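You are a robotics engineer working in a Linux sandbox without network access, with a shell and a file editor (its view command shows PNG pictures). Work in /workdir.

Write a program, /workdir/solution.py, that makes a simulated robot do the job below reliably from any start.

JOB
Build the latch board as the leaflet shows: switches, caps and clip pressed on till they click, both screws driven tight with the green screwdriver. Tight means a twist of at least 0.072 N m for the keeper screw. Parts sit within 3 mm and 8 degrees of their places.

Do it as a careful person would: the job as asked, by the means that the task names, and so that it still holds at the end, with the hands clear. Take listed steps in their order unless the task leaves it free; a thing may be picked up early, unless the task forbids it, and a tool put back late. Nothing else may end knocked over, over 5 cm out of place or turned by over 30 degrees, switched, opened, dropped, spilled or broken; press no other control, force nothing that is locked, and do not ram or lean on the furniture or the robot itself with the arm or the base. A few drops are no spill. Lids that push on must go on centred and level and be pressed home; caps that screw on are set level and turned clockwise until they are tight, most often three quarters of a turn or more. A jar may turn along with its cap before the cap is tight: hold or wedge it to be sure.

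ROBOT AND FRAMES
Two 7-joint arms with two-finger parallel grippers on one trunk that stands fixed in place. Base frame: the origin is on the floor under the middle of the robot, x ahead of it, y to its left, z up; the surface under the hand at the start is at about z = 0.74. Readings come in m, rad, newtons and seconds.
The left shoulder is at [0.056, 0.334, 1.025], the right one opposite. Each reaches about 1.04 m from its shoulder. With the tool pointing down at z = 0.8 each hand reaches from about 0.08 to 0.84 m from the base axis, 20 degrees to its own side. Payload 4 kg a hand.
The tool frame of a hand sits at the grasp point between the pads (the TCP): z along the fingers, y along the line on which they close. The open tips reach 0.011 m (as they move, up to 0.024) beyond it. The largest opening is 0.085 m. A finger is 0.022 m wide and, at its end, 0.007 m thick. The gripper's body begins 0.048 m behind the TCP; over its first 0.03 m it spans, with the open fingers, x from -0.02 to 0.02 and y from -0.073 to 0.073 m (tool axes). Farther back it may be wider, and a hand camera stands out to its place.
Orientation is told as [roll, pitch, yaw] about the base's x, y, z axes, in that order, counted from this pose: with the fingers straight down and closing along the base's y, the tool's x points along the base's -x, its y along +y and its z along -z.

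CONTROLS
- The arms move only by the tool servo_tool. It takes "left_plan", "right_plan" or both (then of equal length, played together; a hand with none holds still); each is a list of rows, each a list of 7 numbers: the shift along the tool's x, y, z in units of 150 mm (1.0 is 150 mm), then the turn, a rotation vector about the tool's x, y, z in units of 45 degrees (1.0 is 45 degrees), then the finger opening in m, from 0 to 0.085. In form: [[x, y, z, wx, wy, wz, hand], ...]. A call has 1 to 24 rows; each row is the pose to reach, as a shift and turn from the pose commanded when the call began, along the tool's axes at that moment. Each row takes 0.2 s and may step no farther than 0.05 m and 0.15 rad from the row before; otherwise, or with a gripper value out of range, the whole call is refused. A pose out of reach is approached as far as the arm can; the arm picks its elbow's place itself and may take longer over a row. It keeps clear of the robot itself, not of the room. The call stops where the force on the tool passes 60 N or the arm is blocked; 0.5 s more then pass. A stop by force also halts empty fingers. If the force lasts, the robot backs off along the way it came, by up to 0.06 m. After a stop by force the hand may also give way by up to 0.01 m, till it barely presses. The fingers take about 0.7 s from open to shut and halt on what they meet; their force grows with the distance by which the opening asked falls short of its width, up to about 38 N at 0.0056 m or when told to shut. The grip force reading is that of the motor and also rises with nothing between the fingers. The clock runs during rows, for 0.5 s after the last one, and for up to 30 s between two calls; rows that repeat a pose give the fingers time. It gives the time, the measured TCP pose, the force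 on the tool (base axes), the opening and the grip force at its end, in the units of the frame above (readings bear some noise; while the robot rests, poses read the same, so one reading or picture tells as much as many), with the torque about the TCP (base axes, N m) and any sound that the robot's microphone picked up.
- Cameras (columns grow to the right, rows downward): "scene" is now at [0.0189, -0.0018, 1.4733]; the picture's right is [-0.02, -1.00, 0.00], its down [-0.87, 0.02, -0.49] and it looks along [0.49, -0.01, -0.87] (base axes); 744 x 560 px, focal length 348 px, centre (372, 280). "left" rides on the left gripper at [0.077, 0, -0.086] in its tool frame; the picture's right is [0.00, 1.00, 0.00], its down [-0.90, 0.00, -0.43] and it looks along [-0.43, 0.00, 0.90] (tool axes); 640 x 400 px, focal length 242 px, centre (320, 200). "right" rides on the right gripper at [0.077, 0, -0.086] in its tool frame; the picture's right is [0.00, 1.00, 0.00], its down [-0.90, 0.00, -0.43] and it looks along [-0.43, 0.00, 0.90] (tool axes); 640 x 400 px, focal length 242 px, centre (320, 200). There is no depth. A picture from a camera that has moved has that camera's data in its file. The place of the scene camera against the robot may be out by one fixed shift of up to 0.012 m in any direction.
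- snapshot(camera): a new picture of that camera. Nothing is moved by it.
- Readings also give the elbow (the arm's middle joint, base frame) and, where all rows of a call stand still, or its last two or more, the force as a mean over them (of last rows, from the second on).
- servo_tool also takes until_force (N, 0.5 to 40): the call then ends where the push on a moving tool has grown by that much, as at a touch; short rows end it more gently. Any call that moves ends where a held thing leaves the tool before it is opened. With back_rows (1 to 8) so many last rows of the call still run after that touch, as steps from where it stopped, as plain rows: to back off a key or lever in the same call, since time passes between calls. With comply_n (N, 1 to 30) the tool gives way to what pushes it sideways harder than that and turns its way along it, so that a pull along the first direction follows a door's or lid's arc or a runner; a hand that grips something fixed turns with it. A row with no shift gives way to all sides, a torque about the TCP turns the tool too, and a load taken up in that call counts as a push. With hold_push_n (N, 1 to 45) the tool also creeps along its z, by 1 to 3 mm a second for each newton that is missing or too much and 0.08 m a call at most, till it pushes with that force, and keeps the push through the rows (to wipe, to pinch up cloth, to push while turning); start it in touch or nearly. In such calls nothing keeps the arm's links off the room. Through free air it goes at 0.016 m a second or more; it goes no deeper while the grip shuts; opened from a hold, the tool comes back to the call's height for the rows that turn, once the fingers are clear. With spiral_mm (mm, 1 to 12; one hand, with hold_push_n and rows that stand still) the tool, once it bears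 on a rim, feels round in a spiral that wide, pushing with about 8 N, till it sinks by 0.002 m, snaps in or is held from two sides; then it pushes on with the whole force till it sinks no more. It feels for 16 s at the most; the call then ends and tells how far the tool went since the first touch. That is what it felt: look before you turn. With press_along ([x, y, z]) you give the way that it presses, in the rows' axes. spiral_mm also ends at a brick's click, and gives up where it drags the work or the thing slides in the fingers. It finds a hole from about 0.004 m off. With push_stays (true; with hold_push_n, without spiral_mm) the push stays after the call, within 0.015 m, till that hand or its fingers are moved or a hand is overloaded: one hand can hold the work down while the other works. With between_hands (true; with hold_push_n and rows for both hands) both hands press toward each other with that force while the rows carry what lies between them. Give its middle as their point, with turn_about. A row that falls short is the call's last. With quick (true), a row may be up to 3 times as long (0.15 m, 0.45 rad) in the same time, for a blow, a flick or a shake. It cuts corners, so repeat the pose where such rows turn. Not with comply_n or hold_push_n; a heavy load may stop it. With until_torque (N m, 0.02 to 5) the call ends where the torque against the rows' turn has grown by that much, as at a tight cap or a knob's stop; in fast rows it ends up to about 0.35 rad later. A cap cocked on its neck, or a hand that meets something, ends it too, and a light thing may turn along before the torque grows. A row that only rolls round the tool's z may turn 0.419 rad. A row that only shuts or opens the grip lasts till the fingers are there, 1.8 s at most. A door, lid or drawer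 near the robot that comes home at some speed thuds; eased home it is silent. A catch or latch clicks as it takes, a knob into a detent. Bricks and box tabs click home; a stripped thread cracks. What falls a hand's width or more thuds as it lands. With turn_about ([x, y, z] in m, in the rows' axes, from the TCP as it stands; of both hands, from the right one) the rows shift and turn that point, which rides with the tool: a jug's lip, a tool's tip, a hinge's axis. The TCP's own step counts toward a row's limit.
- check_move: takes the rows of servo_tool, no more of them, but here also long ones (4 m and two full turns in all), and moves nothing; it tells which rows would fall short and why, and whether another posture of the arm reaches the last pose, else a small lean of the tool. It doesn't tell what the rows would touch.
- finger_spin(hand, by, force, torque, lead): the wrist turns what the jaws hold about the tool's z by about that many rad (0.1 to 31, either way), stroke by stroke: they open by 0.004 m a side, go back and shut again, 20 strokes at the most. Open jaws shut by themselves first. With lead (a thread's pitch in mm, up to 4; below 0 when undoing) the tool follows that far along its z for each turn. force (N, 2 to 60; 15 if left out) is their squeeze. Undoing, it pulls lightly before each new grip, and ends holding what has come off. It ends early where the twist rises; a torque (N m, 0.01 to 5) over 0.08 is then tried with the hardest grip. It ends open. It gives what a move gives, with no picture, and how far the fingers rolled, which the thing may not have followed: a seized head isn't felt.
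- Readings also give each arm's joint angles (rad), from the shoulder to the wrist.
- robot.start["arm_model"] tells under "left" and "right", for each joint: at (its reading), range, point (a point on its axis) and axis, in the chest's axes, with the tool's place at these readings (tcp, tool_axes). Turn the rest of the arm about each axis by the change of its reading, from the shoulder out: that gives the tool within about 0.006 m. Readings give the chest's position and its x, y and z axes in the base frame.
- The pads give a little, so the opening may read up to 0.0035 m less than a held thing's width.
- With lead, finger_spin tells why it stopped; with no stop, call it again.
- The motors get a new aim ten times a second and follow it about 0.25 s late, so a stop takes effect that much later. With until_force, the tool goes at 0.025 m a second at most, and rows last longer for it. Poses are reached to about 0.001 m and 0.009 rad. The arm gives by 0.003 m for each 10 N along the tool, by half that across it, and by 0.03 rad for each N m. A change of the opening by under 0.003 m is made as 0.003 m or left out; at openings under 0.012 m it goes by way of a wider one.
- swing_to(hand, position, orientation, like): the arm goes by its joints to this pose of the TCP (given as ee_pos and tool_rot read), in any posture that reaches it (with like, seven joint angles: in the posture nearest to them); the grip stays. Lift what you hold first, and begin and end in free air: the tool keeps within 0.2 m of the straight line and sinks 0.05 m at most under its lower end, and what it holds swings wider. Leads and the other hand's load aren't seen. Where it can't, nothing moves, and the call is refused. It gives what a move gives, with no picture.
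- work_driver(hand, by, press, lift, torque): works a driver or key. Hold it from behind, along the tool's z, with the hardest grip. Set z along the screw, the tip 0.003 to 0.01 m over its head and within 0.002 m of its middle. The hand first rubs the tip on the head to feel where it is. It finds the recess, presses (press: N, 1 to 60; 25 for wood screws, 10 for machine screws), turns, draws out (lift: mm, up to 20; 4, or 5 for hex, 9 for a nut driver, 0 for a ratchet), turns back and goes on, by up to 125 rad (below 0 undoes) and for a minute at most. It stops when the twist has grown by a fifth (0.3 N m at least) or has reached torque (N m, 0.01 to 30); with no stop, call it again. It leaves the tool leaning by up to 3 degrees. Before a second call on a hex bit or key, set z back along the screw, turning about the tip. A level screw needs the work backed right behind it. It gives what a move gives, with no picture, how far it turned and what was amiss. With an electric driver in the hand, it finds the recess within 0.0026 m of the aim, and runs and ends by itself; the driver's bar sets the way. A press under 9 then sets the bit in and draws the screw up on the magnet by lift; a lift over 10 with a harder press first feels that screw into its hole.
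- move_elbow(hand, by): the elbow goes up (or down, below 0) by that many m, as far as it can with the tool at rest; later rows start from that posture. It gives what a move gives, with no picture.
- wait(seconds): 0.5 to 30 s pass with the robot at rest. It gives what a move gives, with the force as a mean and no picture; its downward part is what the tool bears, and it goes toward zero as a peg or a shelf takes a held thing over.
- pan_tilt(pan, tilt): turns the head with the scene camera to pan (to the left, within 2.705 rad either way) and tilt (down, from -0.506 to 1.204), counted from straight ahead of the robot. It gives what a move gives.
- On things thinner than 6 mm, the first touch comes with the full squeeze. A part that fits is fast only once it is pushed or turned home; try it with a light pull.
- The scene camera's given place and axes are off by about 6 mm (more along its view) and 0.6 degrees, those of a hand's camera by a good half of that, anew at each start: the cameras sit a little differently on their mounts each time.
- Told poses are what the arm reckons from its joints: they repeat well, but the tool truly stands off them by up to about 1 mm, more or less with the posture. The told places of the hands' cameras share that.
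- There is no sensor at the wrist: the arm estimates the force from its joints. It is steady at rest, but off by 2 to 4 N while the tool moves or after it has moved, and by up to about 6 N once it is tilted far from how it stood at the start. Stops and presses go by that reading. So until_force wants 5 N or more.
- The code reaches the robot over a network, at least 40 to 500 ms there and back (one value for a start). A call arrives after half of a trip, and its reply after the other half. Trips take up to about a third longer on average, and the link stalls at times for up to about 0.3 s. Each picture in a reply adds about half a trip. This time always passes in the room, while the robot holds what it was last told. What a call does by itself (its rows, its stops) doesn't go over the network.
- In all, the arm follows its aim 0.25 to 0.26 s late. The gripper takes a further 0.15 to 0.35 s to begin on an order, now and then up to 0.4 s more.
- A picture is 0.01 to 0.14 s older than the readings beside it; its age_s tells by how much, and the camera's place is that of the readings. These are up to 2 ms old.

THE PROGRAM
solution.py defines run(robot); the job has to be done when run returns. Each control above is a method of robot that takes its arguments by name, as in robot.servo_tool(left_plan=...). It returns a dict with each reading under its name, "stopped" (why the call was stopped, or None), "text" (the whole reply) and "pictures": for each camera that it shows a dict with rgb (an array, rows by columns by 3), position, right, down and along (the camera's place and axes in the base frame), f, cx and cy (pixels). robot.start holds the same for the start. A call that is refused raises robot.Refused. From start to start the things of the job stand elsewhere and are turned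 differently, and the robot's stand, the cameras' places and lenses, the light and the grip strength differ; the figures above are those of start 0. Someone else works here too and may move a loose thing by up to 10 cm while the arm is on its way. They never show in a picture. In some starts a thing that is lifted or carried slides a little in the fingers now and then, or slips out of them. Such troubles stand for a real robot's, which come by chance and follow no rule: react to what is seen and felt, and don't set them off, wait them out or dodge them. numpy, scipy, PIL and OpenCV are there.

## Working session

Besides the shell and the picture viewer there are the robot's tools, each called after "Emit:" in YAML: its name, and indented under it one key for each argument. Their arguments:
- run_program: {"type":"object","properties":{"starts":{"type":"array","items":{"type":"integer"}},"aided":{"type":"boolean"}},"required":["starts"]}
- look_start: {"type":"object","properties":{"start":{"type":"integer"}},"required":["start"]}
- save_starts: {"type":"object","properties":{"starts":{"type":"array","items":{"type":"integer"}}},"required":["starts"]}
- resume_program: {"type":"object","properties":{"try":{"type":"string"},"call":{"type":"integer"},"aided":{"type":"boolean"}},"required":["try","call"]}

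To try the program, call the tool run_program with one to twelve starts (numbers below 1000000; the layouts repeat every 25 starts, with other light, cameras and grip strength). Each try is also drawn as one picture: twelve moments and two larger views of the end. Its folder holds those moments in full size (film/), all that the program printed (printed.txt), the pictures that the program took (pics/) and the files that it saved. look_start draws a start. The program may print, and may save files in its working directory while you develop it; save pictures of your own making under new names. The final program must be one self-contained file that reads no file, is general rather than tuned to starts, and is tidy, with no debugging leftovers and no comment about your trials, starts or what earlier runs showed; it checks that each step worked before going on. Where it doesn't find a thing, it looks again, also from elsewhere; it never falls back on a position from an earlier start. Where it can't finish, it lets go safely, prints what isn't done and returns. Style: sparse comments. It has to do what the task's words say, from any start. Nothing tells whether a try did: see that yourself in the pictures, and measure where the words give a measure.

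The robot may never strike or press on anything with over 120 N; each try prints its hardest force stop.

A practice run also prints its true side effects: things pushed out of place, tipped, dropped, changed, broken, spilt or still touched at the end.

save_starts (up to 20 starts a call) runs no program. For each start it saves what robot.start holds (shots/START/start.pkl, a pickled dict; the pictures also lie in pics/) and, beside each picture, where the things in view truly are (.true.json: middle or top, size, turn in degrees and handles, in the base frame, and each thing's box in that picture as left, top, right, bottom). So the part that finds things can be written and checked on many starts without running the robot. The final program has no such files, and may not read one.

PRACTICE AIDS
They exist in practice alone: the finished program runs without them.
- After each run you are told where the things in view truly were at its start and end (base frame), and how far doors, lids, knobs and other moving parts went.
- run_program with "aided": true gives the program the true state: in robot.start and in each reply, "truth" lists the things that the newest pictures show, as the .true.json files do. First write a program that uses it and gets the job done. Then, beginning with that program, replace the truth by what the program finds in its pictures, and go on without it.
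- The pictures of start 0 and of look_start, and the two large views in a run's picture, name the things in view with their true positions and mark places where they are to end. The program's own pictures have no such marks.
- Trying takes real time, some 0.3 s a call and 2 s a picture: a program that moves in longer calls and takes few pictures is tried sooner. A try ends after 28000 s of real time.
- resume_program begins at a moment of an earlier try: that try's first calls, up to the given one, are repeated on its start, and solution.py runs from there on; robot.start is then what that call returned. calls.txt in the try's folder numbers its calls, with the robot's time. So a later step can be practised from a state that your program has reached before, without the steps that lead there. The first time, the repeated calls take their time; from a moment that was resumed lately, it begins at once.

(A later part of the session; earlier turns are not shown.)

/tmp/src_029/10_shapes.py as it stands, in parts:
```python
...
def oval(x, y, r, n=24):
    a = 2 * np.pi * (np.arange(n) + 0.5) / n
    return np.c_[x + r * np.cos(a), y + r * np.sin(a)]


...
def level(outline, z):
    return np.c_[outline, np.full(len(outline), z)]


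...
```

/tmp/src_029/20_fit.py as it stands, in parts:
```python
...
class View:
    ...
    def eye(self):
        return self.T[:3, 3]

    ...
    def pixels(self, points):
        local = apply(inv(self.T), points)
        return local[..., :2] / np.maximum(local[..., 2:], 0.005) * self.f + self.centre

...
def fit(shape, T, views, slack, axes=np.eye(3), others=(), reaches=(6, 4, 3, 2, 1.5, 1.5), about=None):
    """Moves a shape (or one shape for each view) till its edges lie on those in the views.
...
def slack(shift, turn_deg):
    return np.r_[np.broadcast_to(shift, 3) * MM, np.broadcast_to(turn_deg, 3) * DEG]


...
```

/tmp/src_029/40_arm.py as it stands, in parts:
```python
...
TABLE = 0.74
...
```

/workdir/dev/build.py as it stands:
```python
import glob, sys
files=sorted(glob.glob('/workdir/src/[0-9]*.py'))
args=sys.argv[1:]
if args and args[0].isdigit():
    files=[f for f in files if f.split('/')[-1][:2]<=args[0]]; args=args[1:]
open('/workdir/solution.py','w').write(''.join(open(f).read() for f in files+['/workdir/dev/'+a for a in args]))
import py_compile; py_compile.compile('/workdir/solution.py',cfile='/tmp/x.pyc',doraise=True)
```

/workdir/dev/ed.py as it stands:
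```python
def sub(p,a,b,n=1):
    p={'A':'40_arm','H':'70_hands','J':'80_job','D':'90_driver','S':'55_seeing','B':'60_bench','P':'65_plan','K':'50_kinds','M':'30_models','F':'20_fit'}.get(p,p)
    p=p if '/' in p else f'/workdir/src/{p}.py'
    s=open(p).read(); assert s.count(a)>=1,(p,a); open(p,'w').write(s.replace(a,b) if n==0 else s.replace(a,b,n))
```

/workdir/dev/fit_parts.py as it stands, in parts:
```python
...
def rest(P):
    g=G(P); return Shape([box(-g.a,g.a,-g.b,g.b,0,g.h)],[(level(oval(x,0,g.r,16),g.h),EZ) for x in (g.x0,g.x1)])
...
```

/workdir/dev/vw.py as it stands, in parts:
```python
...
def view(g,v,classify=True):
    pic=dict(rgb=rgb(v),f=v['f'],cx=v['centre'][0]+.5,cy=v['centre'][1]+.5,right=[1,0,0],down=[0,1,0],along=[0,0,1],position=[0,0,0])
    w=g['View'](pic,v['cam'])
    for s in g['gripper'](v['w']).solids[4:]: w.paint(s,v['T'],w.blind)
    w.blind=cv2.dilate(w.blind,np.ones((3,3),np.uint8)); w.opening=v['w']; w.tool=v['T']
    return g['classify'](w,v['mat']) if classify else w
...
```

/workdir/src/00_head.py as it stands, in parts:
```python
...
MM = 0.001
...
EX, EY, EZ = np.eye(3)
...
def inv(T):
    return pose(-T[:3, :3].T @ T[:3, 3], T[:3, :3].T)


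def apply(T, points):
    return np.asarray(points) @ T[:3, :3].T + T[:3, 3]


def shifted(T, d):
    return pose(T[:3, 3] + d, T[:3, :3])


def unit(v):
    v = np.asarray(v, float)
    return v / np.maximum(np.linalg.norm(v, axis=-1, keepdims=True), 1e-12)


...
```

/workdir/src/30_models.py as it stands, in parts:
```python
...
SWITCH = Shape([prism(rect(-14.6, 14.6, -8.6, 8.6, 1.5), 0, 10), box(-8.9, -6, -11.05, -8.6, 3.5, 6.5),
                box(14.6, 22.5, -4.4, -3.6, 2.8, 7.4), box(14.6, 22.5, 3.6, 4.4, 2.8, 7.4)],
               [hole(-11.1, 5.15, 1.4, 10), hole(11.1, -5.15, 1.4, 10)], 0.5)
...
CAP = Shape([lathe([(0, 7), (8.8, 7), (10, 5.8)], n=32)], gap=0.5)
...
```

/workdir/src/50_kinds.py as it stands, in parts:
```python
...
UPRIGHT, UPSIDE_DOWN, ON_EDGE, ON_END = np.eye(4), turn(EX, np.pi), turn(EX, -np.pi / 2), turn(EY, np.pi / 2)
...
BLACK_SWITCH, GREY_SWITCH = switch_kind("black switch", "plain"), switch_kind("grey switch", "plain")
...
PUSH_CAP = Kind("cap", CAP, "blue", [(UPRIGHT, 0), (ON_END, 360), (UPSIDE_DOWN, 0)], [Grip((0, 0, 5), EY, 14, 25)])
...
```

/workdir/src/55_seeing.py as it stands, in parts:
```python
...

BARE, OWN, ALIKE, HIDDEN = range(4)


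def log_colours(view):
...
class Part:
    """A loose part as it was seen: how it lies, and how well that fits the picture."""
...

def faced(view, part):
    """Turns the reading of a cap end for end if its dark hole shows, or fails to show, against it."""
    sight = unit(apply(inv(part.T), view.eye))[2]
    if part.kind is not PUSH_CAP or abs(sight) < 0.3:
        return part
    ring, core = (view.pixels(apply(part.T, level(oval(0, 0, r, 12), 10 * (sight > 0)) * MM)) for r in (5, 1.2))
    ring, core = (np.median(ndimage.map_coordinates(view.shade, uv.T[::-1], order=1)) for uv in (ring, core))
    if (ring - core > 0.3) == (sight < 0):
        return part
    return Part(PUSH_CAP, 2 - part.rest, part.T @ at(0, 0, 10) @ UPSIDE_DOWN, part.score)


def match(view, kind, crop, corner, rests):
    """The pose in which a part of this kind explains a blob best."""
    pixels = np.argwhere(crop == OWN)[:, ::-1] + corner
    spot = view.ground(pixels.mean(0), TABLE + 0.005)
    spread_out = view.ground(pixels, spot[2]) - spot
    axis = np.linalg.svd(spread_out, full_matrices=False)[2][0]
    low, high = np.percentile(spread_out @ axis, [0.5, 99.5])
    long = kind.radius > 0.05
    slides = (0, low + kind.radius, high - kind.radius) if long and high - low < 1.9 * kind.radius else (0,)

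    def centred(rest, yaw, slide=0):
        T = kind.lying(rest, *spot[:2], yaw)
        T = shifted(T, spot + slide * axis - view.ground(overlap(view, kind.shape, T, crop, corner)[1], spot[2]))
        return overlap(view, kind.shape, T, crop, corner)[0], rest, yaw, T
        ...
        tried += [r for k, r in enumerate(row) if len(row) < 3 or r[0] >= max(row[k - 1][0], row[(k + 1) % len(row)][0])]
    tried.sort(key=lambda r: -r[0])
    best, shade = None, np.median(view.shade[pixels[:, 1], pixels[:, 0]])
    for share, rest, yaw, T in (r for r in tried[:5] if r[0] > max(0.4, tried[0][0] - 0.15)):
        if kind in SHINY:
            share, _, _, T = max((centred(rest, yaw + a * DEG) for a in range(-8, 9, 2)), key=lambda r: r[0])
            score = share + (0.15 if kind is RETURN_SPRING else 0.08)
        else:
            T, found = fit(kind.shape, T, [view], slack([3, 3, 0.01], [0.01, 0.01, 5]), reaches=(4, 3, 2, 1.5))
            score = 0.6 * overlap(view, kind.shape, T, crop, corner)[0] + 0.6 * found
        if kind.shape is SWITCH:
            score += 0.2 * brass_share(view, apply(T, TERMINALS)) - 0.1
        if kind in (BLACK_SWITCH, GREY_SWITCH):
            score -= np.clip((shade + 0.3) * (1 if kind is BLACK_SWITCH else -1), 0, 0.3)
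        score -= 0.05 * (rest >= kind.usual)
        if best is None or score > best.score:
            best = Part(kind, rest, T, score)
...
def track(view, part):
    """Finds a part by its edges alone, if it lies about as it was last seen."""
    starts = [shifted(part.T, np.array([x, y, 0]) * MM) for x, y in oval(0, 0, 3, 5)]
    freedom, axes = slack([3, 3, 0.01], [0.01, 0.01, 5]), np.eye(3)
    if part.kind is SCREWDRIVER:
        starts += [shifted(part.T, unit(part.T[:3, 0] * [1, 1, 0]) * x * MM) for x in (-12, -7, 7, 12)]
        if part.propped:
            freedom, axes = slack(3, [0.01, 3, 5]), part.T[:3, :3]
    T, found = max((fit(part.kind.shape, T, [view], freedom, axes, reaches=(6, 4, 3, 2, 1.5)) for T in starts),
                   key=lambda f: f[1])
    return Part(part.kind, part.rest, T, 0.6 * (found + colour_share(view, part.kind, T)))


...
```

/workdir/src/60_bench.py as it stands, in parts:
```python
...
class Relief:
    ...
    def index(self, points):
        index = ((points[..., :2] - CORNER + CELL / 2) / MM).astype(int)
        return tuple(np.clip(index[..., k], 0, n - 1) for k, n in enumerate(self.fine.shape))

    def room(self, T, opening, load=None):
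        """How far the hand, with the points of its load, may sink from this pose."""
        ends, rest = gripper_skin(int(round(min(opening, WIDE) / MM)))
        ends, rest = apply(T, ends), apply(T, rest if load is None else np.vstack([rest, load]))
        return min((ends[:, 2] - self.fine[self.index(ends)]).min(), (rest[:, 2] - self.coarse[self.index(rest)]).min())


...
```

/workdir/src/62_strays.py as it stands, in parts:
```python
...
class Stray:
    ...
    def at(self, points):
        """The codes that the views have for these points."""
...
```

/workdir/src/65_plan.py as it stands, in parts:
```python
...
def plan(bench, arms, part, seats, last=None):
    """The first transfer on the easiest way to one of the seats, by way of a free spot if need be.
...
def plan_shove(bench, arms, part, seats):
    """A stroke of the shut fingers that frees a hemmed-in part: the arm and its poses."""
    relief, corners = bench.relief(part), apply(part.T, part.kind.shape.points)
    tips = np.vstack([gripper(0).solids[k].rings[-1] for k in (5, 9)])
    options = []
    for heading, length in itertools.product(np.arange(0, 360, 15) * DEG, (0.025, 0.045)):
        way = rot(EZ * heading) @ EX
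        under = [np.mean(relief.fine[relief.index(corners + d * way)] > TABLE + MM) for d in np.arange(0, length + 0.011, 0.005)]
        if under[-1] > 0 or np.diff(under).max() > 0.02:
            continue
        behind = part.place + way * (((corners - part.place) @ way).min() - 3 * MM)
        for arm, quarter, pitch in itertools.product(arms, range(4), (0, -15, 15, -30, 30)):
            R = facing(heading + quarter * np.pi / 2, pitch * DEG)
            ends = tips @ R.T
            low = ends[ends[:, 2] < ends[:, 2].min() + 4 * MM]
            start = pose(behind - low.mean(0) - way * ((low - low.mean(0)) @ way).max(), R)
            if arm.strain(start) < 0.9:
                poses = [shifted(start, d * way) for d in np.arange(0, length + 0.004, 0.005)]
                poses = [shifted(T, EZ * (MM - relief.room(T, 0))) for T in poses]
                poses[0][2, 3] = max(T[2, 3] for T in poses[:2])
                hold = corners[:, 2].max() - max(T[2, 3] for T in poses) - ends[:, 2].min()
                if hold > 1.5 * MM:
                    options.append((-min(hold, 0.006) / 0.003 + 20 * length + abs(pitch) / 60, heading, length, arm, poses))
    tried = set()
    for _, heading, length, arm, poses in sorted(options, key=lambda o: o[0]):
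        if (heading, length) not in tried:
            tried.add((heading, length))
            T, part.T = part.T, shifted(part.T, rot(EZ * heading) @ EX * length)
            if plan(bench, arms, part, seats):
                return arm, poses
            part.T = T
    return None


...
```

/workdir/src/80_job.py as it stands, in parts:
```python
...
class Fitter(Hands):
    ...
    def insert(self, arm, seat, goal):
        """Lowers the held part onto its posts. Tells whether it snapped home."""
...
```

```bash
cd /workdir; cat > /tmp/e.py <<'EOF'
import sys; sys.path.insert(0,'/workdir/dev')
from ed import sub
s=open('/workdir/src/55_seeing.py').read()
a=s.index('def faced('); b=s.index('def match(')
s=s[:a]+'''def faced(view, part):
    """Turns the reading of a cap or a switch over if the face toward the camera belies it.

    A cap has a dark hole underneath, and a switch has a white label on top.
    """
    kind, sight = part.kind, unit(apply(inv(part.T), view.eye))[2]
    if kind.shape not in (CAP, SWITCH) or abs(sight) < 0.3:
        return part

    def shades(spots):
        uv = view.pixels(apply(part.T, level(spots, 10 * (sight > 0)) * MM))
        return ndimage.map_coordinates(view.shade, uv.T[::-1], order=1, mode="nearest")
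    if kind is PUSH_CAP:
        top = np.median(shades(oval(0, 0, 5))) - np.median(shades(oval(0, 0, 1.2))) < 0.3
    else:
        label = np.percentile(shades(np.mgrid[-8:8.1:0.5, -3:3.1:0.5].reshape(2, -1).T), [10, 90])
        top = np.ptp(label) > (0.16 if kind is GREY_SWITCH else 0.32)
    T = part.T @ at(0, 0, 10) @ UPSIDE_DOWN
    rests = [k for k, (rest, _) in enumerate(kind.rests) if rest[2, :3] @ T[2, :3] > 0.9]
    if top == (sight > 0) or not rests:
        return part
    return Part(kind, rests[0], fit(kind.shape, T, [view], ON_TABLE, reaches=(4, 3, 2, 1.5))[0], part.score)


'''+s[b:]
s=s.replace("T, found = fit(kind.shape, T, [view], slack([3, 3, 0.01], [0.01, 0.01, 5]), reaches=(4, 3, 2, 1.5))","T, found = fit(kind.shape, T, [view], ON_TABLE, reaches=(4, 3, 2, 1.5))")
s=s.replace("freedom, axes = slack([3, 3, 0.01], [0.01, 0.01, 5]), np.eye(3)","freedom, axes = ON_TABLE, np.eye(3)")
s=s.replace("BARE, OWN, ALIKE, HIDDEN = range(4)\n","BARE, OWN, ALIKE, HIDDEN = range(4)\nON_TABLE = slack([3, 3, 0.01], [0.01, 0.01, 5])\n")
open('/workdir/src/55_seeing.py','w').write(s)
sub('P','''    """A stroke of the shut fingers that frees a hemmed-in part: the arm and its poses."""
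    relief, corners = bench.relief(part), apply(part.T, part.kind.shape.points)
''','''    """A stroke of the shut fingers that frees a hemmed-in part or topples one that stands: the arm and its poses."""
    relief, corners = bench.relief(part), apply(part.T, part.kind.shape.points)
    size = np.ptp(apply(part.kind.rests[part.rest][0], part.kind.shape.corners), axis=0)
    stands = part.rest > 0 and size[2] > 1.4 * size[:2].min()
    floor = apply(part.T, part.kind.shape.solids[0].corners)[:, 2].max() - 3 * MM if stands else TABLE
''')
sub('P','''        if under[-1] > 0 or np.diff(under).max() > 0.02:
            continue
''','''        if under[-1] > 0 or np.diff(under).max() > 0.02 or stands and way @ part.T[:3, 2] > abs(part.T[2, 2]) - 0.98:
            continue
''')
sub('P','''                poses = [shifted(T, EZ * (MM - relief.room(T, 0))) for T in poses]
''','''                poses = [shifted(T, EZ * max(MM - relief.room(T, 0), floor - T[2, 3] - ends[:, 2].min())) for T in poses]
''')
sub('P','''            if plan(bench, arms, part, seats):
                return arm, poses''','''            if stands or plan(bench, arms, part, seats):
                return arm, poses''')
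EOF
python /tmp/e.py; python dev/build.py; sed -n '/^def plan_shove/,/^def plan_pinch/p' src/65_plan.py; cat src/10_shapes.py src/20_fit.py
```

```text
def plan_shove(bench, arms, part, seats):
    """A stroke of the shut fingers that frees a hemmed-in part or topples one that stands: the arm and its poses."""
    relief, corners = bench.relief(part), apply(part.T, part.kind.shape.points)
    size = np.ptp(apply(part.kind.rests[part.rest][0], part.kind.shape.corners), axis=0)
    stands = part.rest > 0 and size[2] > 1.4 * size[:2].min()
    floor = apply(part.T, part.kind.shape.solids[0].corners)[:, 2].max() - 3 * MM if stands else TABLE
    tips = np.vstack([gripper(0).solids[k].rings[-1] for k in (5, 9)])
    options = []
    for heading, length in itertools.product(np.arange(0, 360, 15) * DEG, (0.025, 0.045)):
        way = rot(EZ * heading) @ EX
        under = [np.mean(relief.fine[relief.index(corners + d * way)] > TABLE + MM) for d in np.arange(0, length + 0.011, 0.005)]
        if under[-1] > 0 or np.diff(under).max() > 0.02 or stands and way @ part.T[:3, 2] > abs(part.T[2, 2]) - 0.98:
            continue
        behind = part.place + way * (((corners - part.place) @ way).min() - 3 * MM)
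        for arm, quarter, pitch in itertools.product(arms, range(4), (0, -15, 15, -30, 30)):
            R = facing(heading + quarter * np.pi / 2, pitch * DEG)
            ends = tips @ R.T
            low = ends[ends[:, 2] < ends[:, 2].min() + 4 * MM]
            start = pose(behind - low.mean(0) - way * ((low - low.mean(0)) @ way).max(), R)
            if arm.strain(start) < 0.9:
                poses = [shifted(start, d * way) for d in np.arange(0, length + 0.004, 0.005)]
                poses = [shifted(T, EZ * max(MM - relief.room(T, 0), floor - T[2, 3] - ends[:, 2].min())) for T in poses]
                poses[0][2, 3] = max(T[2, 3] for T in poses[:2])
                hold = corners[:, 2].max() - max(T[2, 3] for T in poses) - ends[:, 2].min()
                if hold > 1.5 * MM:
                    options.append((-min(hold, 0.006) / 0.003 + 20 * length + abs(pitch) / 60, heading, length, arm, poses))
    tried = set()
    for _, heading, length, arm, poses in sorted(options, key=lambda o: o[0]):
        if (heading, length) not in tried:
            tried.add((heading, length))
            T, part.T = part.T, shifted(part.T, rot(EZ * heading) @ EX * length)
            if stands or plan(bench, arms, part, seats):
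                return arm, poses
            part.T = T
    return None


def plan_pinch(bench, arms, kind, P):


# ---------------------------------------------------------------- shapes (given in mm)

class Solid:
    """A convex body made of stacked rings of corners."""

    def __init__(self, rings, edges=True):
        self.rings = np.asarray(rings, float) * MM
        self.drawn = edges
        self.corners = self.rings.reshape(-1, 3)
        a, b = self.rings[:-1], self.rings[1:]
        self.sides = unit(np.cross(np.roll(b, -1, 1) - a, b - np.roll(a, -1, 1)))
        self.axis = unit(np.cross(self.rings[0, 1] - self.rings[0, 0], self.rings[0, 2] - self.rings[0, 1]))
        self.normals = np.vstack([self.sides.reshape(-1, 3), -self.axis, self.axis])
        self.offsets = (self.corners @ self.normals.T).max(0)

    def moved(self, T):
        return Solid(apply(T, self.rings) / MM, self.drawn)

    def depth(self, points):
        return (self.offsets - points @ self.normals.T).min(-1)

    def hides(self, eye, points):
        miss = np.linalg.norm(np.cross(unit(points - eye), self.corners.mean(0) - eye), axis=1).min()
        if miss > np.linalg.norm(np.ptp(self.corners, axis=0)) or self.depth(eye) > 0:
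            return np.zeros(len(points), bool)
        rate = (points - eye) @ self.normals.T
        rate[np.abs(rate) < 1e-12] = 1e-12
        t = (self.offsets - self.normals @ eye) / rate
        return np.maximum(np.where(rate < 0, t, 0).max(1), 0) < np.minimum(np.where(rate > 0, t, 1).min(1), 1)

    def skin(self, gap):
        """Points all over its surface."""
        ends = np.broadcast_to(self.rings.mean(1, keepdims=True), self.rings.shape)
        rings, points = [ends[0], *self.rings, ends[-1]], []
        for a, b in zip(rings, rings[1:]):
            for ring in np.linspace(a, b, int(np.linalg.norm(b - a, axis=1).max() / gap) + 2):
                points += [np.linspace(p, q, int(dist(p, q) / gap) + 1, False) for p, q in zip(ring, np.roll(ring, -1, 0))]
        return np.vstack(points)

    def edges(self):
        k, n = self.rings.shape[:2]
        for i, j in itertools.product(range(k), range(n)):
            yield (self.rings[i, j], self.rings[i, (j + 1) % n],
                   self.sides[i - 1, j] if i else -self.axis, self.sides[i, j] if i < k - 1 else self.axis)
            if i < k - 1:
                yield self.rings[i, j], self.rings[i + 1, j], self.sides[i, j - 1], self.sides[i, j]


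def oval(x, y, r, n=24):
    a = 2 * np.pi * (np.arange(n) + 0.5) / n
    return np.c_[x + r * np.cos(a), y + r * np.sin(a)]


def rect(x0, x1, y0, y1, r=0):
    corners = [(x1 - r, y1 - r), (x0 + r, y1 - r), (x0 + r, y0 + r), (x1 - r, y0 + r)]
    if not r:
        return np.array(corners, float)
    return np.array([(x + r * np.cos(a), y + r * np.sin(a)) for k, (x, y) in enumerate(corners)
                     for a in (k + np.arange(4) / 3) * np.pi / 2])


def level(outline, z):
    return np.c_[outline, np.full(len(outline), z)]


def prism(outline, z0, z1, edges=True):
    return Solid([level(outline, z0), level(outline, z1)], edges)


def box(x0, x1, y0, y1, z0, z1, edges=True):
    return prism(rect(x0, x1, y0, y1), z0, z1, edges)


def lathe(profile, x=0, y=0, n=24):
    return Solid([level(oval(x, y, r, n), z) for z, r in profile])


def spread(a, b, gap):
    n = max(1, int(round(dist(a, b) / gap)))
    return a + np.outer((np.arange(n) + 0.5) / n, b - a), np.tile(unit(b - a), (n, 1))


class Shape:
    """Solids, plus marks: (loop, facing) for the rims of holes and for printed lines."""

    def __init__(self, solids, marks=(), gap=1.0):
        self.solids = solids
        self.corners = np.vstack([s.corners for s in solids])
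        self.ends = np.cumsum([len(s.corners) for s in solids[:-1]], dtype=int)
        rows = []
        for solid in (s for s in solids if s.drawn):
            for a, b, n1, n2 in solid.edges():
                if n1 @ n2 < 0.9999:
                    p, t = spread(a, b, gap * MM)
                    rows.append(np.hstack([p, t, np.tile([*n1, *n2, solids.index(solid)], (len(p), 1))]))
        rows = np.vstack(rows)
        p, n1, n2 = rows[:, :3], rows[:, 6:9], rows[:, 9:12]
        sharp = np.sum(n1 * n2, 1) < 0.75
        buried = 0
        for step in (n1 + n2, n1 - n2, n2 - n1):
            probe = p + 0.15 * MM * unit(np.where(sharp[:, None], step, n1 + n2))
            buried = buried + np.any([(s.depth(probe) > 0) & (rows[:, 12] != k) for k, s in enumerate(solids)], 0)
        rows = np.c_[rows[:, :12], sharp][buried % 2 == 0]
        lines = [rows]
        for loop, facing in marks:
            for a, b in zip(loop * MM, np.roll(loop, -1, 0) * MM):
                p, t = spread(a, b, gap * MM)
                lines.append(np.hstack([p, t, np.tile([*facing, *facing, 1], (len(p), 1))]))
        rows = np.vstack(lines)
        self.points, self.along, self.n1, self.n2 = (rows[:, k:k + 3] for k in (0, 3, 6, 9))
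        self.sharp = rows[:, 12] > 0

    def only(self, keep):
        for name in ("points", "along", "n1", "n2", "sharp"):
            setattr(self, name, getattr(self, name)[keep])
        return self

    def depth(self, points):
        return np.max([s.depth(points) for s in self.solids], 0)

    def hides(self, eye, points):
        points = points + 0.25 * MM * unit(eye - points)
        return np.any([s.hides(eye, points) for s in self.solids], 0)

    def outline(self, eye):
        """Indices of the edge points that show from this place."""
        view = unit(eye - self.points)
        f1, f2 = np.sum(view * self.n1, 1), np.sum(view * self.n2, 1)
        index = np.flatnonzero(((f1 > 0) != (f2 > 0)) | (self.sharp & (np.minimum(f1, f2) > 0)))
        lifted = self.points[index] + 0.05 * MM * unit(self.n1[index] + self.n2[index])
        return index[~self.hides(eye, lifted)] if len(index) else index


class Lines:
    """Edges that always show."""

    def __init__(self, lines):
        self.points, self.along = (np.vstack(k) for k in zip(*(spread(a * MM, b * MM, 0.5 * MM) for a, b in lines)))
        self.corners = self.points

    def outline(self, eye):
        return np.arange(len(self.points))


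# ---------------------------------------------------------------- pictures and model fitting

class View:
    """A picture with its camera's pose. `blind` masks the pixels that the robot covers."""

    def __init__(self, picture, T=None):
        axes = np.array([picture[k] for k in ("right", "down", "along")], float).T
        self.T = pose(picture["position"], Rotation.from_matrix(axes).as_matrix()) if T is None else T
        self.f, self.centre = picture["f"], np.array([picture["cx"], picture["cy"]]) - 0.5
        self.rgb = np.asarray(picture["rgb"], np.float32)[..., :3]
        self.blind = np.zeros(self.rgb.shape[:2], np.uint8)
        smooth = cv2.GaussianBlur(self.rgb, (0, 0), 0.6)
        self.slopes = [cv2.Sobel(smooth, -1, *d, ksize=3, scale=1 / 8) for d in ((1, 0), (0, 1))]
        self.grain = max(float(np.median(np.linalg.norm(self.slopes[0], axis=2))), 0.3)

    @property
    def eye(self):
        return self.T[:3, 3]

    def seen_from(self, frame):
        self.T = inv(frame) @ self.T
        return self

    def pixels(self, points):
        local = apply(inv(self.T), points)
        return local[..., :2] / np.maximum(local[..., 2:], 0.005) * self.f + self.centre

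    def ground(self, uv, z):
        uv = np.asarray(uv, float)
        rays = np.concatenate([(uv - self.centre) / self.f, np.ones_like(uv[..., :1])], -1) @ self.T[:3, :3].T
        return self.eye + rays * (z - self.eye[2]) / np.minimum(rays[..., 2:], -1e-3)

    def shows(self, uv):
        h, w = self.blind.shape
        u, v = np.rint(np.clip(uv[..., 0], 0, w - 1)).astype(int), np.rint(np.clip(uv[..., 1], 0, h - 1)).astype(int)
        return (u > 1) & (u < w - 2) & (v > 1) & (v < h - 2) & (self.blind[v, u] == 0)

    def paint(self, solid, T, canvas):
        uv = np.clip(self.pixels(apply(T, solid.corners)), -4000, 4000)
        cv2.fillConvexPoly(canvas, cv2.convexHull(np.rint(uv * 16).astype(np.int32)), 1, cv2.LINE_8, 4)

    def cover(self, shape, T):
        """The shape's silhouette."""
        canvas = np.zeros(self.blind.shape, np.uint8)
        for solid in shape.solids:
            self.paint(solid, T, canvas)
        return canvas

    def edge_near(self, uv, normal, reach):
        """How far along each normal the nearest clear edge lies, and how clear it is (0 to 1)."""
        steps = np.arange(-reach - 0.5, reach + 0.75, 0.5)
        at = (uv[:, None] + steps[:, None] * normal[:, None]).astype(np.float32)
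        gx, gy = (cv2.remap(s, at[..., 0], at[..., 1], cv2.INTER_LINEAR) for s in self.slopes)
        nx, ny = normal[:, 0, None, None], normal[:, 1, None, None]
        across, aslant = np.linalg.norm(gx * nx + gy * ny, axis=2), np.linalg.norm(gx * ny - gy * nx, axis=2)
        left, mid, right = across[:, :-2], across[:, 1:-1], across[:, 2:]
        clear = np.clip(mid - aslant[:, 1:-1] - 1.5 * self.grain, 0, None)
        clear = clear / (clear + 4 * self.grain) * ((mid >= left) & (mid > right))
        k = np.arange(len(uv)), np.argmax(clear * np.exp(-0.5 * (steps[1:-1] / reach) ** 2), 1)
        fine = 0.25 * (right[k] - left[k]) / np.maximum(2 * mid[k] - left[k] - right[k], 1e-6)
        return steps[1:-1][k[1]] + np.clip(fine, -0.5, 0.5), clear[k]


def visible_edges(shape, T, view, others=()):
    index = shape.outline(apply(inv(T), view.eye))
    points = apply(T, shape.points[index])
    keep = view.shows(view.pixels(points))
    for other, where in others:
        if keep.any():
            keep[keep] = ~other.hides(apply(inv(where), view.eye), apply(inv(where), points[keep]))
    return index[keep]


def edge_terms(shape, T, view, index, reach):
    """Misfit (px) and weight of each edge point, and how a shift of the point changes the misfit."""
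    points = apply(T, shape.points[index])
    uv = view.pixels(points)
    way = view.pixels(points + 0.1 * MM * shape.along[index] @ T[:3, :3].T) - uv
    normal = unit(way[:, ::-1] * [1, -1])
    offset, clear = view.edge_near(uv, normal, reach)
    depth = (points - view.eye) @ view.T[:3, 2]
    pull = np.c_[normal * view.f, -np.sum(normal * (uv - view.centre), 1)] / depth[:, None] @ view.T[:3, :3].T
    return points, offset, clear, pull, np.minimum(np.linalg.norm(way, axis=1) * 10, 2)


def fit(shape, T, views, slack, axes=np.eye(3), others=(), reaches=(6, 4, 3, 2, 1.5, 1.5), about=None):
    """Moves a shape (or one shape for each view) till its edges lie on those in the views.

    slack: how far it may go along (m) and turn about (rad) the given axes. Returns the pose and the
    share of its edges that were found.
    """
    start, state, found = T, np.zeros(6), 0.0
    shapes = shape if isinstance(shape, list) else [shape] * len(views)
    about = apply(T, shapes[0].corners.mean(0)) if about is None else about
    for k, reach in enumerate(reaches):
        if k % 2 == 0:
            shown = [visible_edges(s, T, view, others) for s, view in zip(shapes, views)]
        terms = [edge_terms(s, T, view, index, reach) for s, view, index in zip(shapes, views, shown) if len(index)]
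        if not terms:
            return start, 0.0
        points, offset, clear, pull, length = (np.concatenate(t) for t in zip(*terms))
        J = np.c_[pull @ axes, np.cross(points - about, pull) @ axes] * slack
        step = np.zeros(6)
        for _ in range(4):
            weight = clear * length / (1 + ((offset - J @ step) / (0.3 * reach)) ** 2) ** 2
            step = np.linalg.solve((J.T * weight) @ J + np.eye(6), (J.T * weight) @ offset - state)
        state += step
        shift, spin = axes @ (state * slack)[:3], axes @ (state * slack)[3:]
        T = pose(about + shift, rot(spin)) @ pose(-about) @ start
        found = float(np.average(clear * np.exp(-0.5 * ((offset - J @ step) / 0.7) ** 2), weights=length))
    return T, found


def slack(shift, turn_deg):
    return np.r_[np.broadcast_to(shift, 3) * MM, np.broadcast_to(turn_deg, 3) * DEG]


def fit_from(steps, shape, T, views, slack, axes, sight, others=()):
    """A fit from this pose, unless one from a step (mm) aside is clearly better and lies off the line of sight."""
    first, *rest = [fit(shape, shifted(T, axes @ step * MM), views, slack, axes, others, (4, 3, 2, 2, 1.5))
                    for step in np.vstack([[0, 0, 0], steps])]
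    return max([first] + [(P, found) for P, found in rest if found > first[1] + 0.05
                          and np.linalg.norm(np.cross((P - first[0])[:3, 3], sight)) > MM], key=lambda f: f[1])
```

```bash
cd /workdir; python dev/build.py trace.py; cp -r src /tmp/src_036
```

```text
(no output)
```

Emit:
run_program:
  starts: [12,13,14,15,16,17]

```text
start 12: the program ran to its end; ended at 1078 s after 552 calls; force stops 0; side effects: none; picture: runs/036_start12/film.png
truly, at the start (base frame, m): cam lever middle [0.538, -0.118, 0.744], turned 157.0 degrees; cam lever middle [0.414, 0.042, 0.744], turned 46.0 degrees; latch slide middle [0.563, 0.066, 0.744], turned 93.0 degrees; return spring middle [0.62, -0.035, 0.745], turned -179.0 degrees; keeper bar middle [0.811, -0.227, 0.744], turned -82.0 degrees; black microswitch middle [0.587, 0.208, 0.745], turned 37.0 degrees; red microswitch middle [0.624, 0.106, 0.745], turned 160.0 degrees; grey microswitch middle [0.764, 0.107, 0.745], turned 92.0 degrees; push cap middle [0.592, -0.168, 0.745], turned -81.0 degrees; push cap middle [0.514, -0.241, 0.745], turned 35.0 degrees; push cap middle [0.704, 0.128, 0.745], turned 105.0 degrees; push cap middle [0.708, -0.461, 0.745], turned 53.0 degrees; wire clip middle [0.488, 0.199, 0.747], turned -177.0 degrees; keeper screw middle [0.482, -0.072, 0.743], turned -142.0 degrees; keeper screw middle [0.799, -0.06, 0.743], turned 20.0 degrees; green screwdriver middle [0.581, -0.298, 0.755], turned 81.0 degrees
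truly, at the end (base frame, m): cam lever middle [0.696, -0.031, 0.754], turned -90.0 degrees; cam lever middle [0.464, 0.027, 0.744], turned 0.0 degrees; latch slide middle [0.563, 0.066, 0.744], turned 93.0 degrees; return spring middle [0.62, -0.035, 0.745], turned -179.0 degrees; keeper bar middle [0.811, -0.227, 0.744], turned -82.0 degrees; black microswitch middle [0.721, -0.025, 0.755], turned -90.0 degrees; red microswitch middle [0.721, -0.083, 0.755], turned -90.0 degrees; grey microswitch middle [0.721, -0.141, 0.755], turned -90.0 degrees; push cap middle [0.592, -0.168, 0.745], turned -81.0 degrees; push cap middle [0.514, -0.241, 0.745], turned 35.0 degrees; push cap middle [0.704, 0.128, 0.745], turned 105.0 degrees; push cap middle [0.708, -0.461, 0.745], turned 53.0 degrees; wire clip middle [0.488, 0.199, 0.747], turned -177.0 degrees; keeper screw middle [0.482, -0.072, 0.743], turned -142.0 degrees; seven keycap middle [0.595, 0.45, 0.746], turned -101.0 degrees; start keycap middle [0.595, 0.392, 0.746], turned -94.0 degrees
trouble: the board was not found
trouble: the red switch slid in the fingers
trouble: the red switch slid in the fingers
trouble: the cam lever slid in the fingers
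trouble: the cam lever would not go onto its seat
trouble: the cam lever slid in the fingers
trouble: the cam lever slid in the fingers
trouble: the cam lever would not go onto its seat
trouble: the cam lever would not go onto its seat
trouble: the cam lever would not go onto its seat
trouble: the cam lever would not go onto its seat
trouble: the cam lever would not go onto its seat
trouble: the cam lever would not go onto its seat
trouble: the cam lever would not go onto its seat
trouble: the cam lever would not go onto its seat
not done: seat the cam lever, seat the latch slide, seat the cap, seat the cap, seat the cap, seat the cap, seat the clip, seat the spring, seat the keeper bar, seat the screw, seat the screw, find the screwdriver, drive a screw tight, drive a screw tight, put the screwdriver back

start 13: the program ran to its end; ended at 2829 s after 1143 calls; force stops 0; side effects: none; picture: runs/036_start13/film.png
truly, at the start (base frame, m): cam lever middle [0.607, 0.128, 0.744], turned -176.0 degrees; cam lever middle [0.5, 0.108, 0.744], turned -1.0 degrees; latch slide middle [0.733, 0.094, 0.744], turned 90.0 degrees; return spring middle [0.753, -0.336, 0.745], turned -174.0 degrees; keeper bar middle [0.756, -0.084, 0.744], turned 115.0 degrees; black microswitch middle [0.528, 0.048, 0.745], turned 59.0 degrees; red microswitch middle [0.791, 0.062, 0.745], turned 140.0 degrees; grey microswitch middle [0.668, 0.251, 0.745], turned 143.0 degrees; push cap middle [0.485, 0.015, 0.745], turned -123.0 degrees; push cap middle [0.576, -0.215, 0.745], turned 49.0 degrees; push cap middle [0.522, -0.061, 0.745], turned -103.0 degrees; push cap middle [0.459, -0.061, 0.745], turned -103.0 degrees; wire clip middle [0.535, -0.02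, 0.747], turned 85.0 degrees; keeper screw middle [0.475, -0.14, 0.743], turned 132.0 degrees; green screwdriver middle [0.465, -0.29, 0.755], turned 60.0 degrees; screw rest middle [0.605, -0.295, 0.749], turned -90.0 degrees
truly, at the end (base frame, m): cam lever middle [0.648, -0.031, 0.754], turned -92.0 degrees; cam lever middle [0.648, -0.091, 0.754], turned -92.0 degrees; latch slide middle [0.604, -0.079, 0.754], turned -90.0 degrees; keeper bar middle [0.673, -0.079, 0.765], turned -90.0 degrees; wire clip middle [0.643, -0.152, 0.76], turned 90.0 degrees; green screwdriver middle [0.466, -0.291, 0.755], turned 60.0 degrees; seven keycap middle [0.545, 0.45, 0.746], turned -101.0 degrees; start keycap middle [0.545, 0.392, 0.746], turned -94.0 degrees; two keycap middle [0.545, 0.334, 0.746], turned -87.0 degrees; four keycap middle [0.603, 0.45, 0.746], turned -80.0 degrees; nine keycap middle [0.603, 0.392, 0.746], turned -96.0 degrees; zero keycap middle [0.603, 0.334, 0.746], turned -89.0 degrees; screw rest middle [0.605, -0.295, 0.749], turned -90.0 degrees; stop keycap middle [0.661, 0.45, 0.746], turned -82.0 degrees; one keycap middle [0.661, 0.392, 0.746], turned -98.0 degrees; six keycap middle [0.661, 0.334, 0.746], turned -91.0 degrees
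trouble: the cap slid in the fingers
trouble: the spring was not on its seat
trouble: the fingers did not close on the spring as they should
trouble: the spring slipped out
trouble: the fingers missed the spring
trouble: the fingers missed the spring
trouble: the fingers missed the spring
trouble: the fingers missed the spring
trouble: the keeper bar slid in the fingers
trouble: the screw slipped out

start 14: the program ran to its end; ended at 1280 s after 664 calls; force stops 0; side effects: none; picture: runs/036_start14/film.png
truly, at the start (base frame, m): cam lever middle [0.494, 0.074, 0.744], turned -157.0 degrees; cam lever middle [0.568, -0.072, 0.744], turned -23.0 degrees; latch slide middle [0.444, -0.097, 0.744], turned 149.0 degrees; return spring middle [0.59, -0.141, 0.745], turned -156.0 degrees; keeper bar middle [0.739, -0.34, 0.744], turned -76.0 degrees; black microswitch middle [0.448, -0.005, 0.745], turned -66.0 degrees; red microswitch middle [0.584, 0.109, 0.745], turned -140.0 degrees; grey microswitch middle [0.623, 0.226, 0.745], turned 112.0 degrees; push cap middle [0.543, 0.05, 0.745], turned -151.0 degrees; push cap middle [0.762, 0.168, 0.745], turned 64.0 degrees; push cap middle [0.85, 0.14, 0.745], turned -5.0 degrees; push cap middle [0.83, -0.076, 0.745], turned -175.0 degrees; wire clip middle [0.716, 0.1, 0.747], turned 54.0 degrees; keeper screw middle [0.588, -0.235, 0.743], turned 112.0 degrees; two keycap middle [0.595, 0.334, 0.746], turned -87.0 degrees; green screwdriver middle [0.517, -0.282, 0.755], turned 78.0 degrees
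truly, at the end (base frame, m): cam lever middle [0.697, -0.093, 0.757], turned -90.0 degrees; cam lever middle [0.697, -0.033, 0.756], turned -91.0 degrees; latch slide middle [0.654, -0.082, 0.757], turned -90.0 degrees; keeper bar middle [0.723, -0.082, 0.768], turned 89.0 degrees; wire clip middle [0.693, -0.154, 0.763], turned 90.0 degrees; green screwdriver middle [0.518, -0.283, 0.755], turned 77.0 degrees; seven keycap middle [0.595, 0.45, 0.746], turned -101.0 degrees; start keycap middle [0.595, 0.392, 0.746], turned -94.0 degrees; two keycap middle [0.595, 0.334, 0.746], turned -87.0 degrees; four keycap middle [0.653, 0.45, 0.746], turned -80.0 degrees; nine keycap middle [0.653, 0.392, 0.746], turned -96.0 degrees; zero keycap middle [0.653, 0.334, 0.746], turned -89.0 degrees; screw rest middle [0.654, -0.295, 0.749], turned -90.0 degrees; stop keycap middle [0.711, 0.45, 0.746], turned -82.0 degrees; one keycap middle [0.711, 0.392, 0.746], turned -98.0 degrees; six keycap middle [0.711, 0.334, 0.746], turned -91.0 degrees
trouble: the black switch slid in the fingers

start 15: the program ran to its end; ended at 1906 s after 883 calls; force stops 0; side effects: none; picture: runs/036_start15/film.png
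truly, at the start (base frame, m): cam lever middle [0.528, -0.092, 0.744], turned 177.0 degrees; cam lever middle [0.55, 0.082, 0.744], turned 45.0 degrees; latch slide middle [0.441, 0.136, 0.744], turned 131.0 degrees; return spring middle [0.526, -0.023, 0.745], turned 111.0 degrees; keeper bar middle [0.774, -0.156, 0.744], turned -105.0 degrees; black microswitch middle [0.656, 0.16, 0.745], turned -3.0 degrees; red microswitch middle [0.73, 0.094, 0.745], turned -57.0 degrees; grey microswitch middle [0.429, -0.06, 0.745], turned 178.0 degrees; push cap middle [0.495, 0.235, 0.745], turned -32.0 degrees; push cap middle [0.738, 0.048, 0.745], turned 12.0 degrees; push cap middle [0.563, -0.236, 0.745], turned -178.0 degrees; push cap middle [0.551, 0.156, 0.745], turned 165.0 degrees; wire clip middle [0.534, -0.19, 0.747], turned -20.0 degrees; keeper screw middle [0.488, -0.103, 0.743], turned 77.0 degrees; keeper screw middle [0.698, -0.247, 0.743], turned -107.0 degrees; screw rest middle [0.605, -0.295, 0.749], turned -90.0 degrees
truly, at the end (base frame, m): cam lever middle [0.788, -0.059, 0.752], turned -145.0 degrees; cam lever middle [0.739, -0.093, 0.755], turned -145.0 degrees; latch slide middle [0.724, -0.051, 0.754], turned -145.0 degrees; keeper bar middle [0.763, -0.107, 0.765], turned -145.0 degrees; red microswitch middle [0.759, -0.109, 0.756], turned -145.0 degrees; grey microswitch middle [0.712, -0.143, 0.759], turned -145.0 degrees; wire clip middle [0.688, -0.125, 0.763], turned -144.0 degrees; seven keycap middle [0.545, 0.45, 0.746], turned -101.0 degrees; start keycap middle [0.545, 0.392, 0.746], turned -94.0 degrees; two keycap middle [0.545, 0.334, 0.746], turned -87.0 degrees; four keycap middle [0.603, 0.45, 0.746], turned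 -80.0 degrees; nine keycap middle [0.603, 0.392, 0.746], turned -96.0 degrees; zero keycap middle [0.603, 0.334, 0.746], turned -89.0 degrees; screw rest middle [0.605, -0.295, 0.749], turned -90.0 degrees; stop keycap middle [0.661, 0.45, 0.746], turned -82.0 degrees; one keycap middle [0.661, 0.392, 0.746], turned -98.0 degrees
trouble: the screw does not follow the screwdriver
trouble: the screw does not follow the screwdriver
trouble: the board does not show where it should lie
trouble: the board does not show where it should lie
trouble: the board does not show where it should lie
trouble: the board does not show where it should lie
trouble: the board does not show where it should lie
trouble: the board does not show where it should lie
trouble: the board does not show where it should lie
trouble: the board does not show where it should lie
trouble: the board does not show where it should lie
trouble: the board does not show where it should lie
trouble: the board does not show where it should lie
not done: drive a screw tight, put the screwdriver back

start 16: the program ran to its end; ended at 1443 s after 582 calls; force stops 0; side effects: none; picture: runs/036_start16/film.png
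truly, at the start (base frame, m): cam lever middle [0.456, -0.044, 0.744], turned 168.0 degrees; cam lever middle [0.768, 0.051, 0.744], turned -175.0 degrees; latch slide middle [0.581, 0.222, 0.744], turned 62.0 degrees; return spring middle [0.784, -0.232, 0.745], turned 23.0 degrees; keeper bar middle [0.758, -0.148, 0.744], turned -98.0 degrees; black microswitch middle [0.494, 0.273, 0.745], turned 129.0 degrees; red microswitch middle [0.541, -0.013, 0.745], turned -13.0 degrees; grey microswitch middle [0.78, 0.185, 0.745], turned -65.0 degrees; push cap middle [0.528, -0.144, 0.745], turned -22.0 degrees; push cap middle [0.574, 0.335, 0.745], turned -109.0 degrees; push cap middle [0.48, 0.207, 0.745], turned 149.0 degrees; push cap middle [0.431, 0.142, 0.745], turned -48.0 degrees; wire clip middle [0.761, 0.139, 0.747], turned 171.0 degrees; keeper screw middle [0.755, -0.326, 0.743], turned -179.0 degrees; keeper screw middle [0.513, -0.053, 0.743], turned 120.0 degrees; green screwdriver middle [0.473, -0.213, 0.755], turned 84.0 degrees
truly, at the end (base frame, m): cam lever middle [0.647, -0.041, 0.754], turned -89.0 degrees; cam lever middle [0.647, 0.019, 0.754], turned -89.0 degrees; latch slide middle [0.604, -0.03, 0.754], turned -90.0 degrees; return spring middle [0.613, -0.113, 0.755], turned -90.0 degrees; keeper bar middle [0.673, -0.03, 0.765], turned -90.0 degrees; black microswitch middle [0.672, 0.025, 0.755], turned -90.0 degrees; red microswitch middle [0.672, -0.033, 0.755], turned -90.0 degrees; grey microswitch middle [0.672, -0.091, 0.755], turned -90.0 degrees; push cap middle [0.644, 0.007, 0.765], turned -32.0 degrees; push cap middle [0.613, -0.064, 0.765], turned 78.0 degrees; push cap middle [0.614, 0.016, 0.765], turned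 113.0 degrees; push cap middle [0.643, -0.053, 0.765], turned 154.0 degrees; wire clip middle [0.643, -0.101, 0.759], turned -91.0 degrees; keeper screw middle [0.673, -0.123, 0.763], turned -132.0 degrees; start keycap middle [0.545, 0.442, 0.746], turned -94.0 degrees; seven keycap middle [0.545, 0.5, 0.746], turned -101.0 degrees

start 17: the program ran to its end; ended at 1322 s after 645 calls; force stops 0; side effects: none; picture: runs/036_start17/film.png
truly, at the start (base frame, m): cam lever middle [0.752, 0.132, 0.744], turned -89.0 degrees; cam lever middle [0.723, 0.355, 0.744], turned -94.0 degrees; latch slide middle [0.363, 0.265, 0.744], turned 72.0 degrees; return spring middle [0.738, -0.259, 0.745], turned 134.0 degrees; keeper bar middle [0.764, -0.025, 0.744], turned -76.0 degrees; black microswitch middle [0.605, 0.2, 0.745], turned -12.0 degrees; red microswitch middle [0.531, 0.235, 0.745], turned -141.0 degrees; grey microswitch middle [0.479, 0.169, 0.745], turned 0.0 degrees; push cap middle [0.713, 0.273, 0.745], turned -91.0 degrees; push cap middle [0.792, 0.283, 0.745], turned 135.0 degrees; push cap middle [0.799, 0.115, 0.745], turned -11.0 degrees; push cap middle [0.546, -0.213, 0.745], turned 169.0 degrees; wire clip middle [0.724, -0.176, 0.747], turned 58.0 degrees; keeper screw middle [0.773, -0.118, 0.743], turned 177.0 degrees; keeper screw middle [0.494, 0.113, 0.743], turned -106.0 degrees; screw rest middle [0.605, -0.195, 0.749], turned -90.0 degrees
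truly, at the end (base frame, m): cam lever middle [0.648, 0.068, 0.754], turned -94.0 degrees; cam lever middle [0.647, 0.008, 0.754], turned -88.0 degrees; latch slide middle [0.604, 0.021, 0.754], turned -90.0 degrees; return spring middle [0.613, -0.064, 0.755], turned 90.0 degrees; keeper bar middle [0.673, 0.019, 0.765], turned -90.0 degrees; red microswitch middle [0.672, 0.016, 0.755], turned -90.0 degrees; grey microswitch middle [0.672, -0.042, 0.755], turned -90.0 degrees; push cap middle [0.613, 0.065, 0.765], turned -141.0 degrees; push cap middle [0.613, -0.015, 0.765], turned 54.0 degrees; push cap middle [0.643, -0.004, 0.765], turned -45.0 degrees; wire clip middle [0.643, -0.052, 0.759], turned 90.0 degrees; keeper screw middle [0.673, -0.074, 0.763], turned -102.0 degrees; two keycap middle [0.545, 0.434, 0.746], turned -87.0 degrees; start keycap middle [0.545, 0.492, 0.746], turned -94.0 degrees; seven keycap middle [0.545, 0.55, 0.746], turned -101.0 degrees; zero keycap middle [0.603, 0.434, 0.746], turned -89.0 degrees
trouble: the black switch slid in the fingers
trouble: the screwdriver slipped out
```

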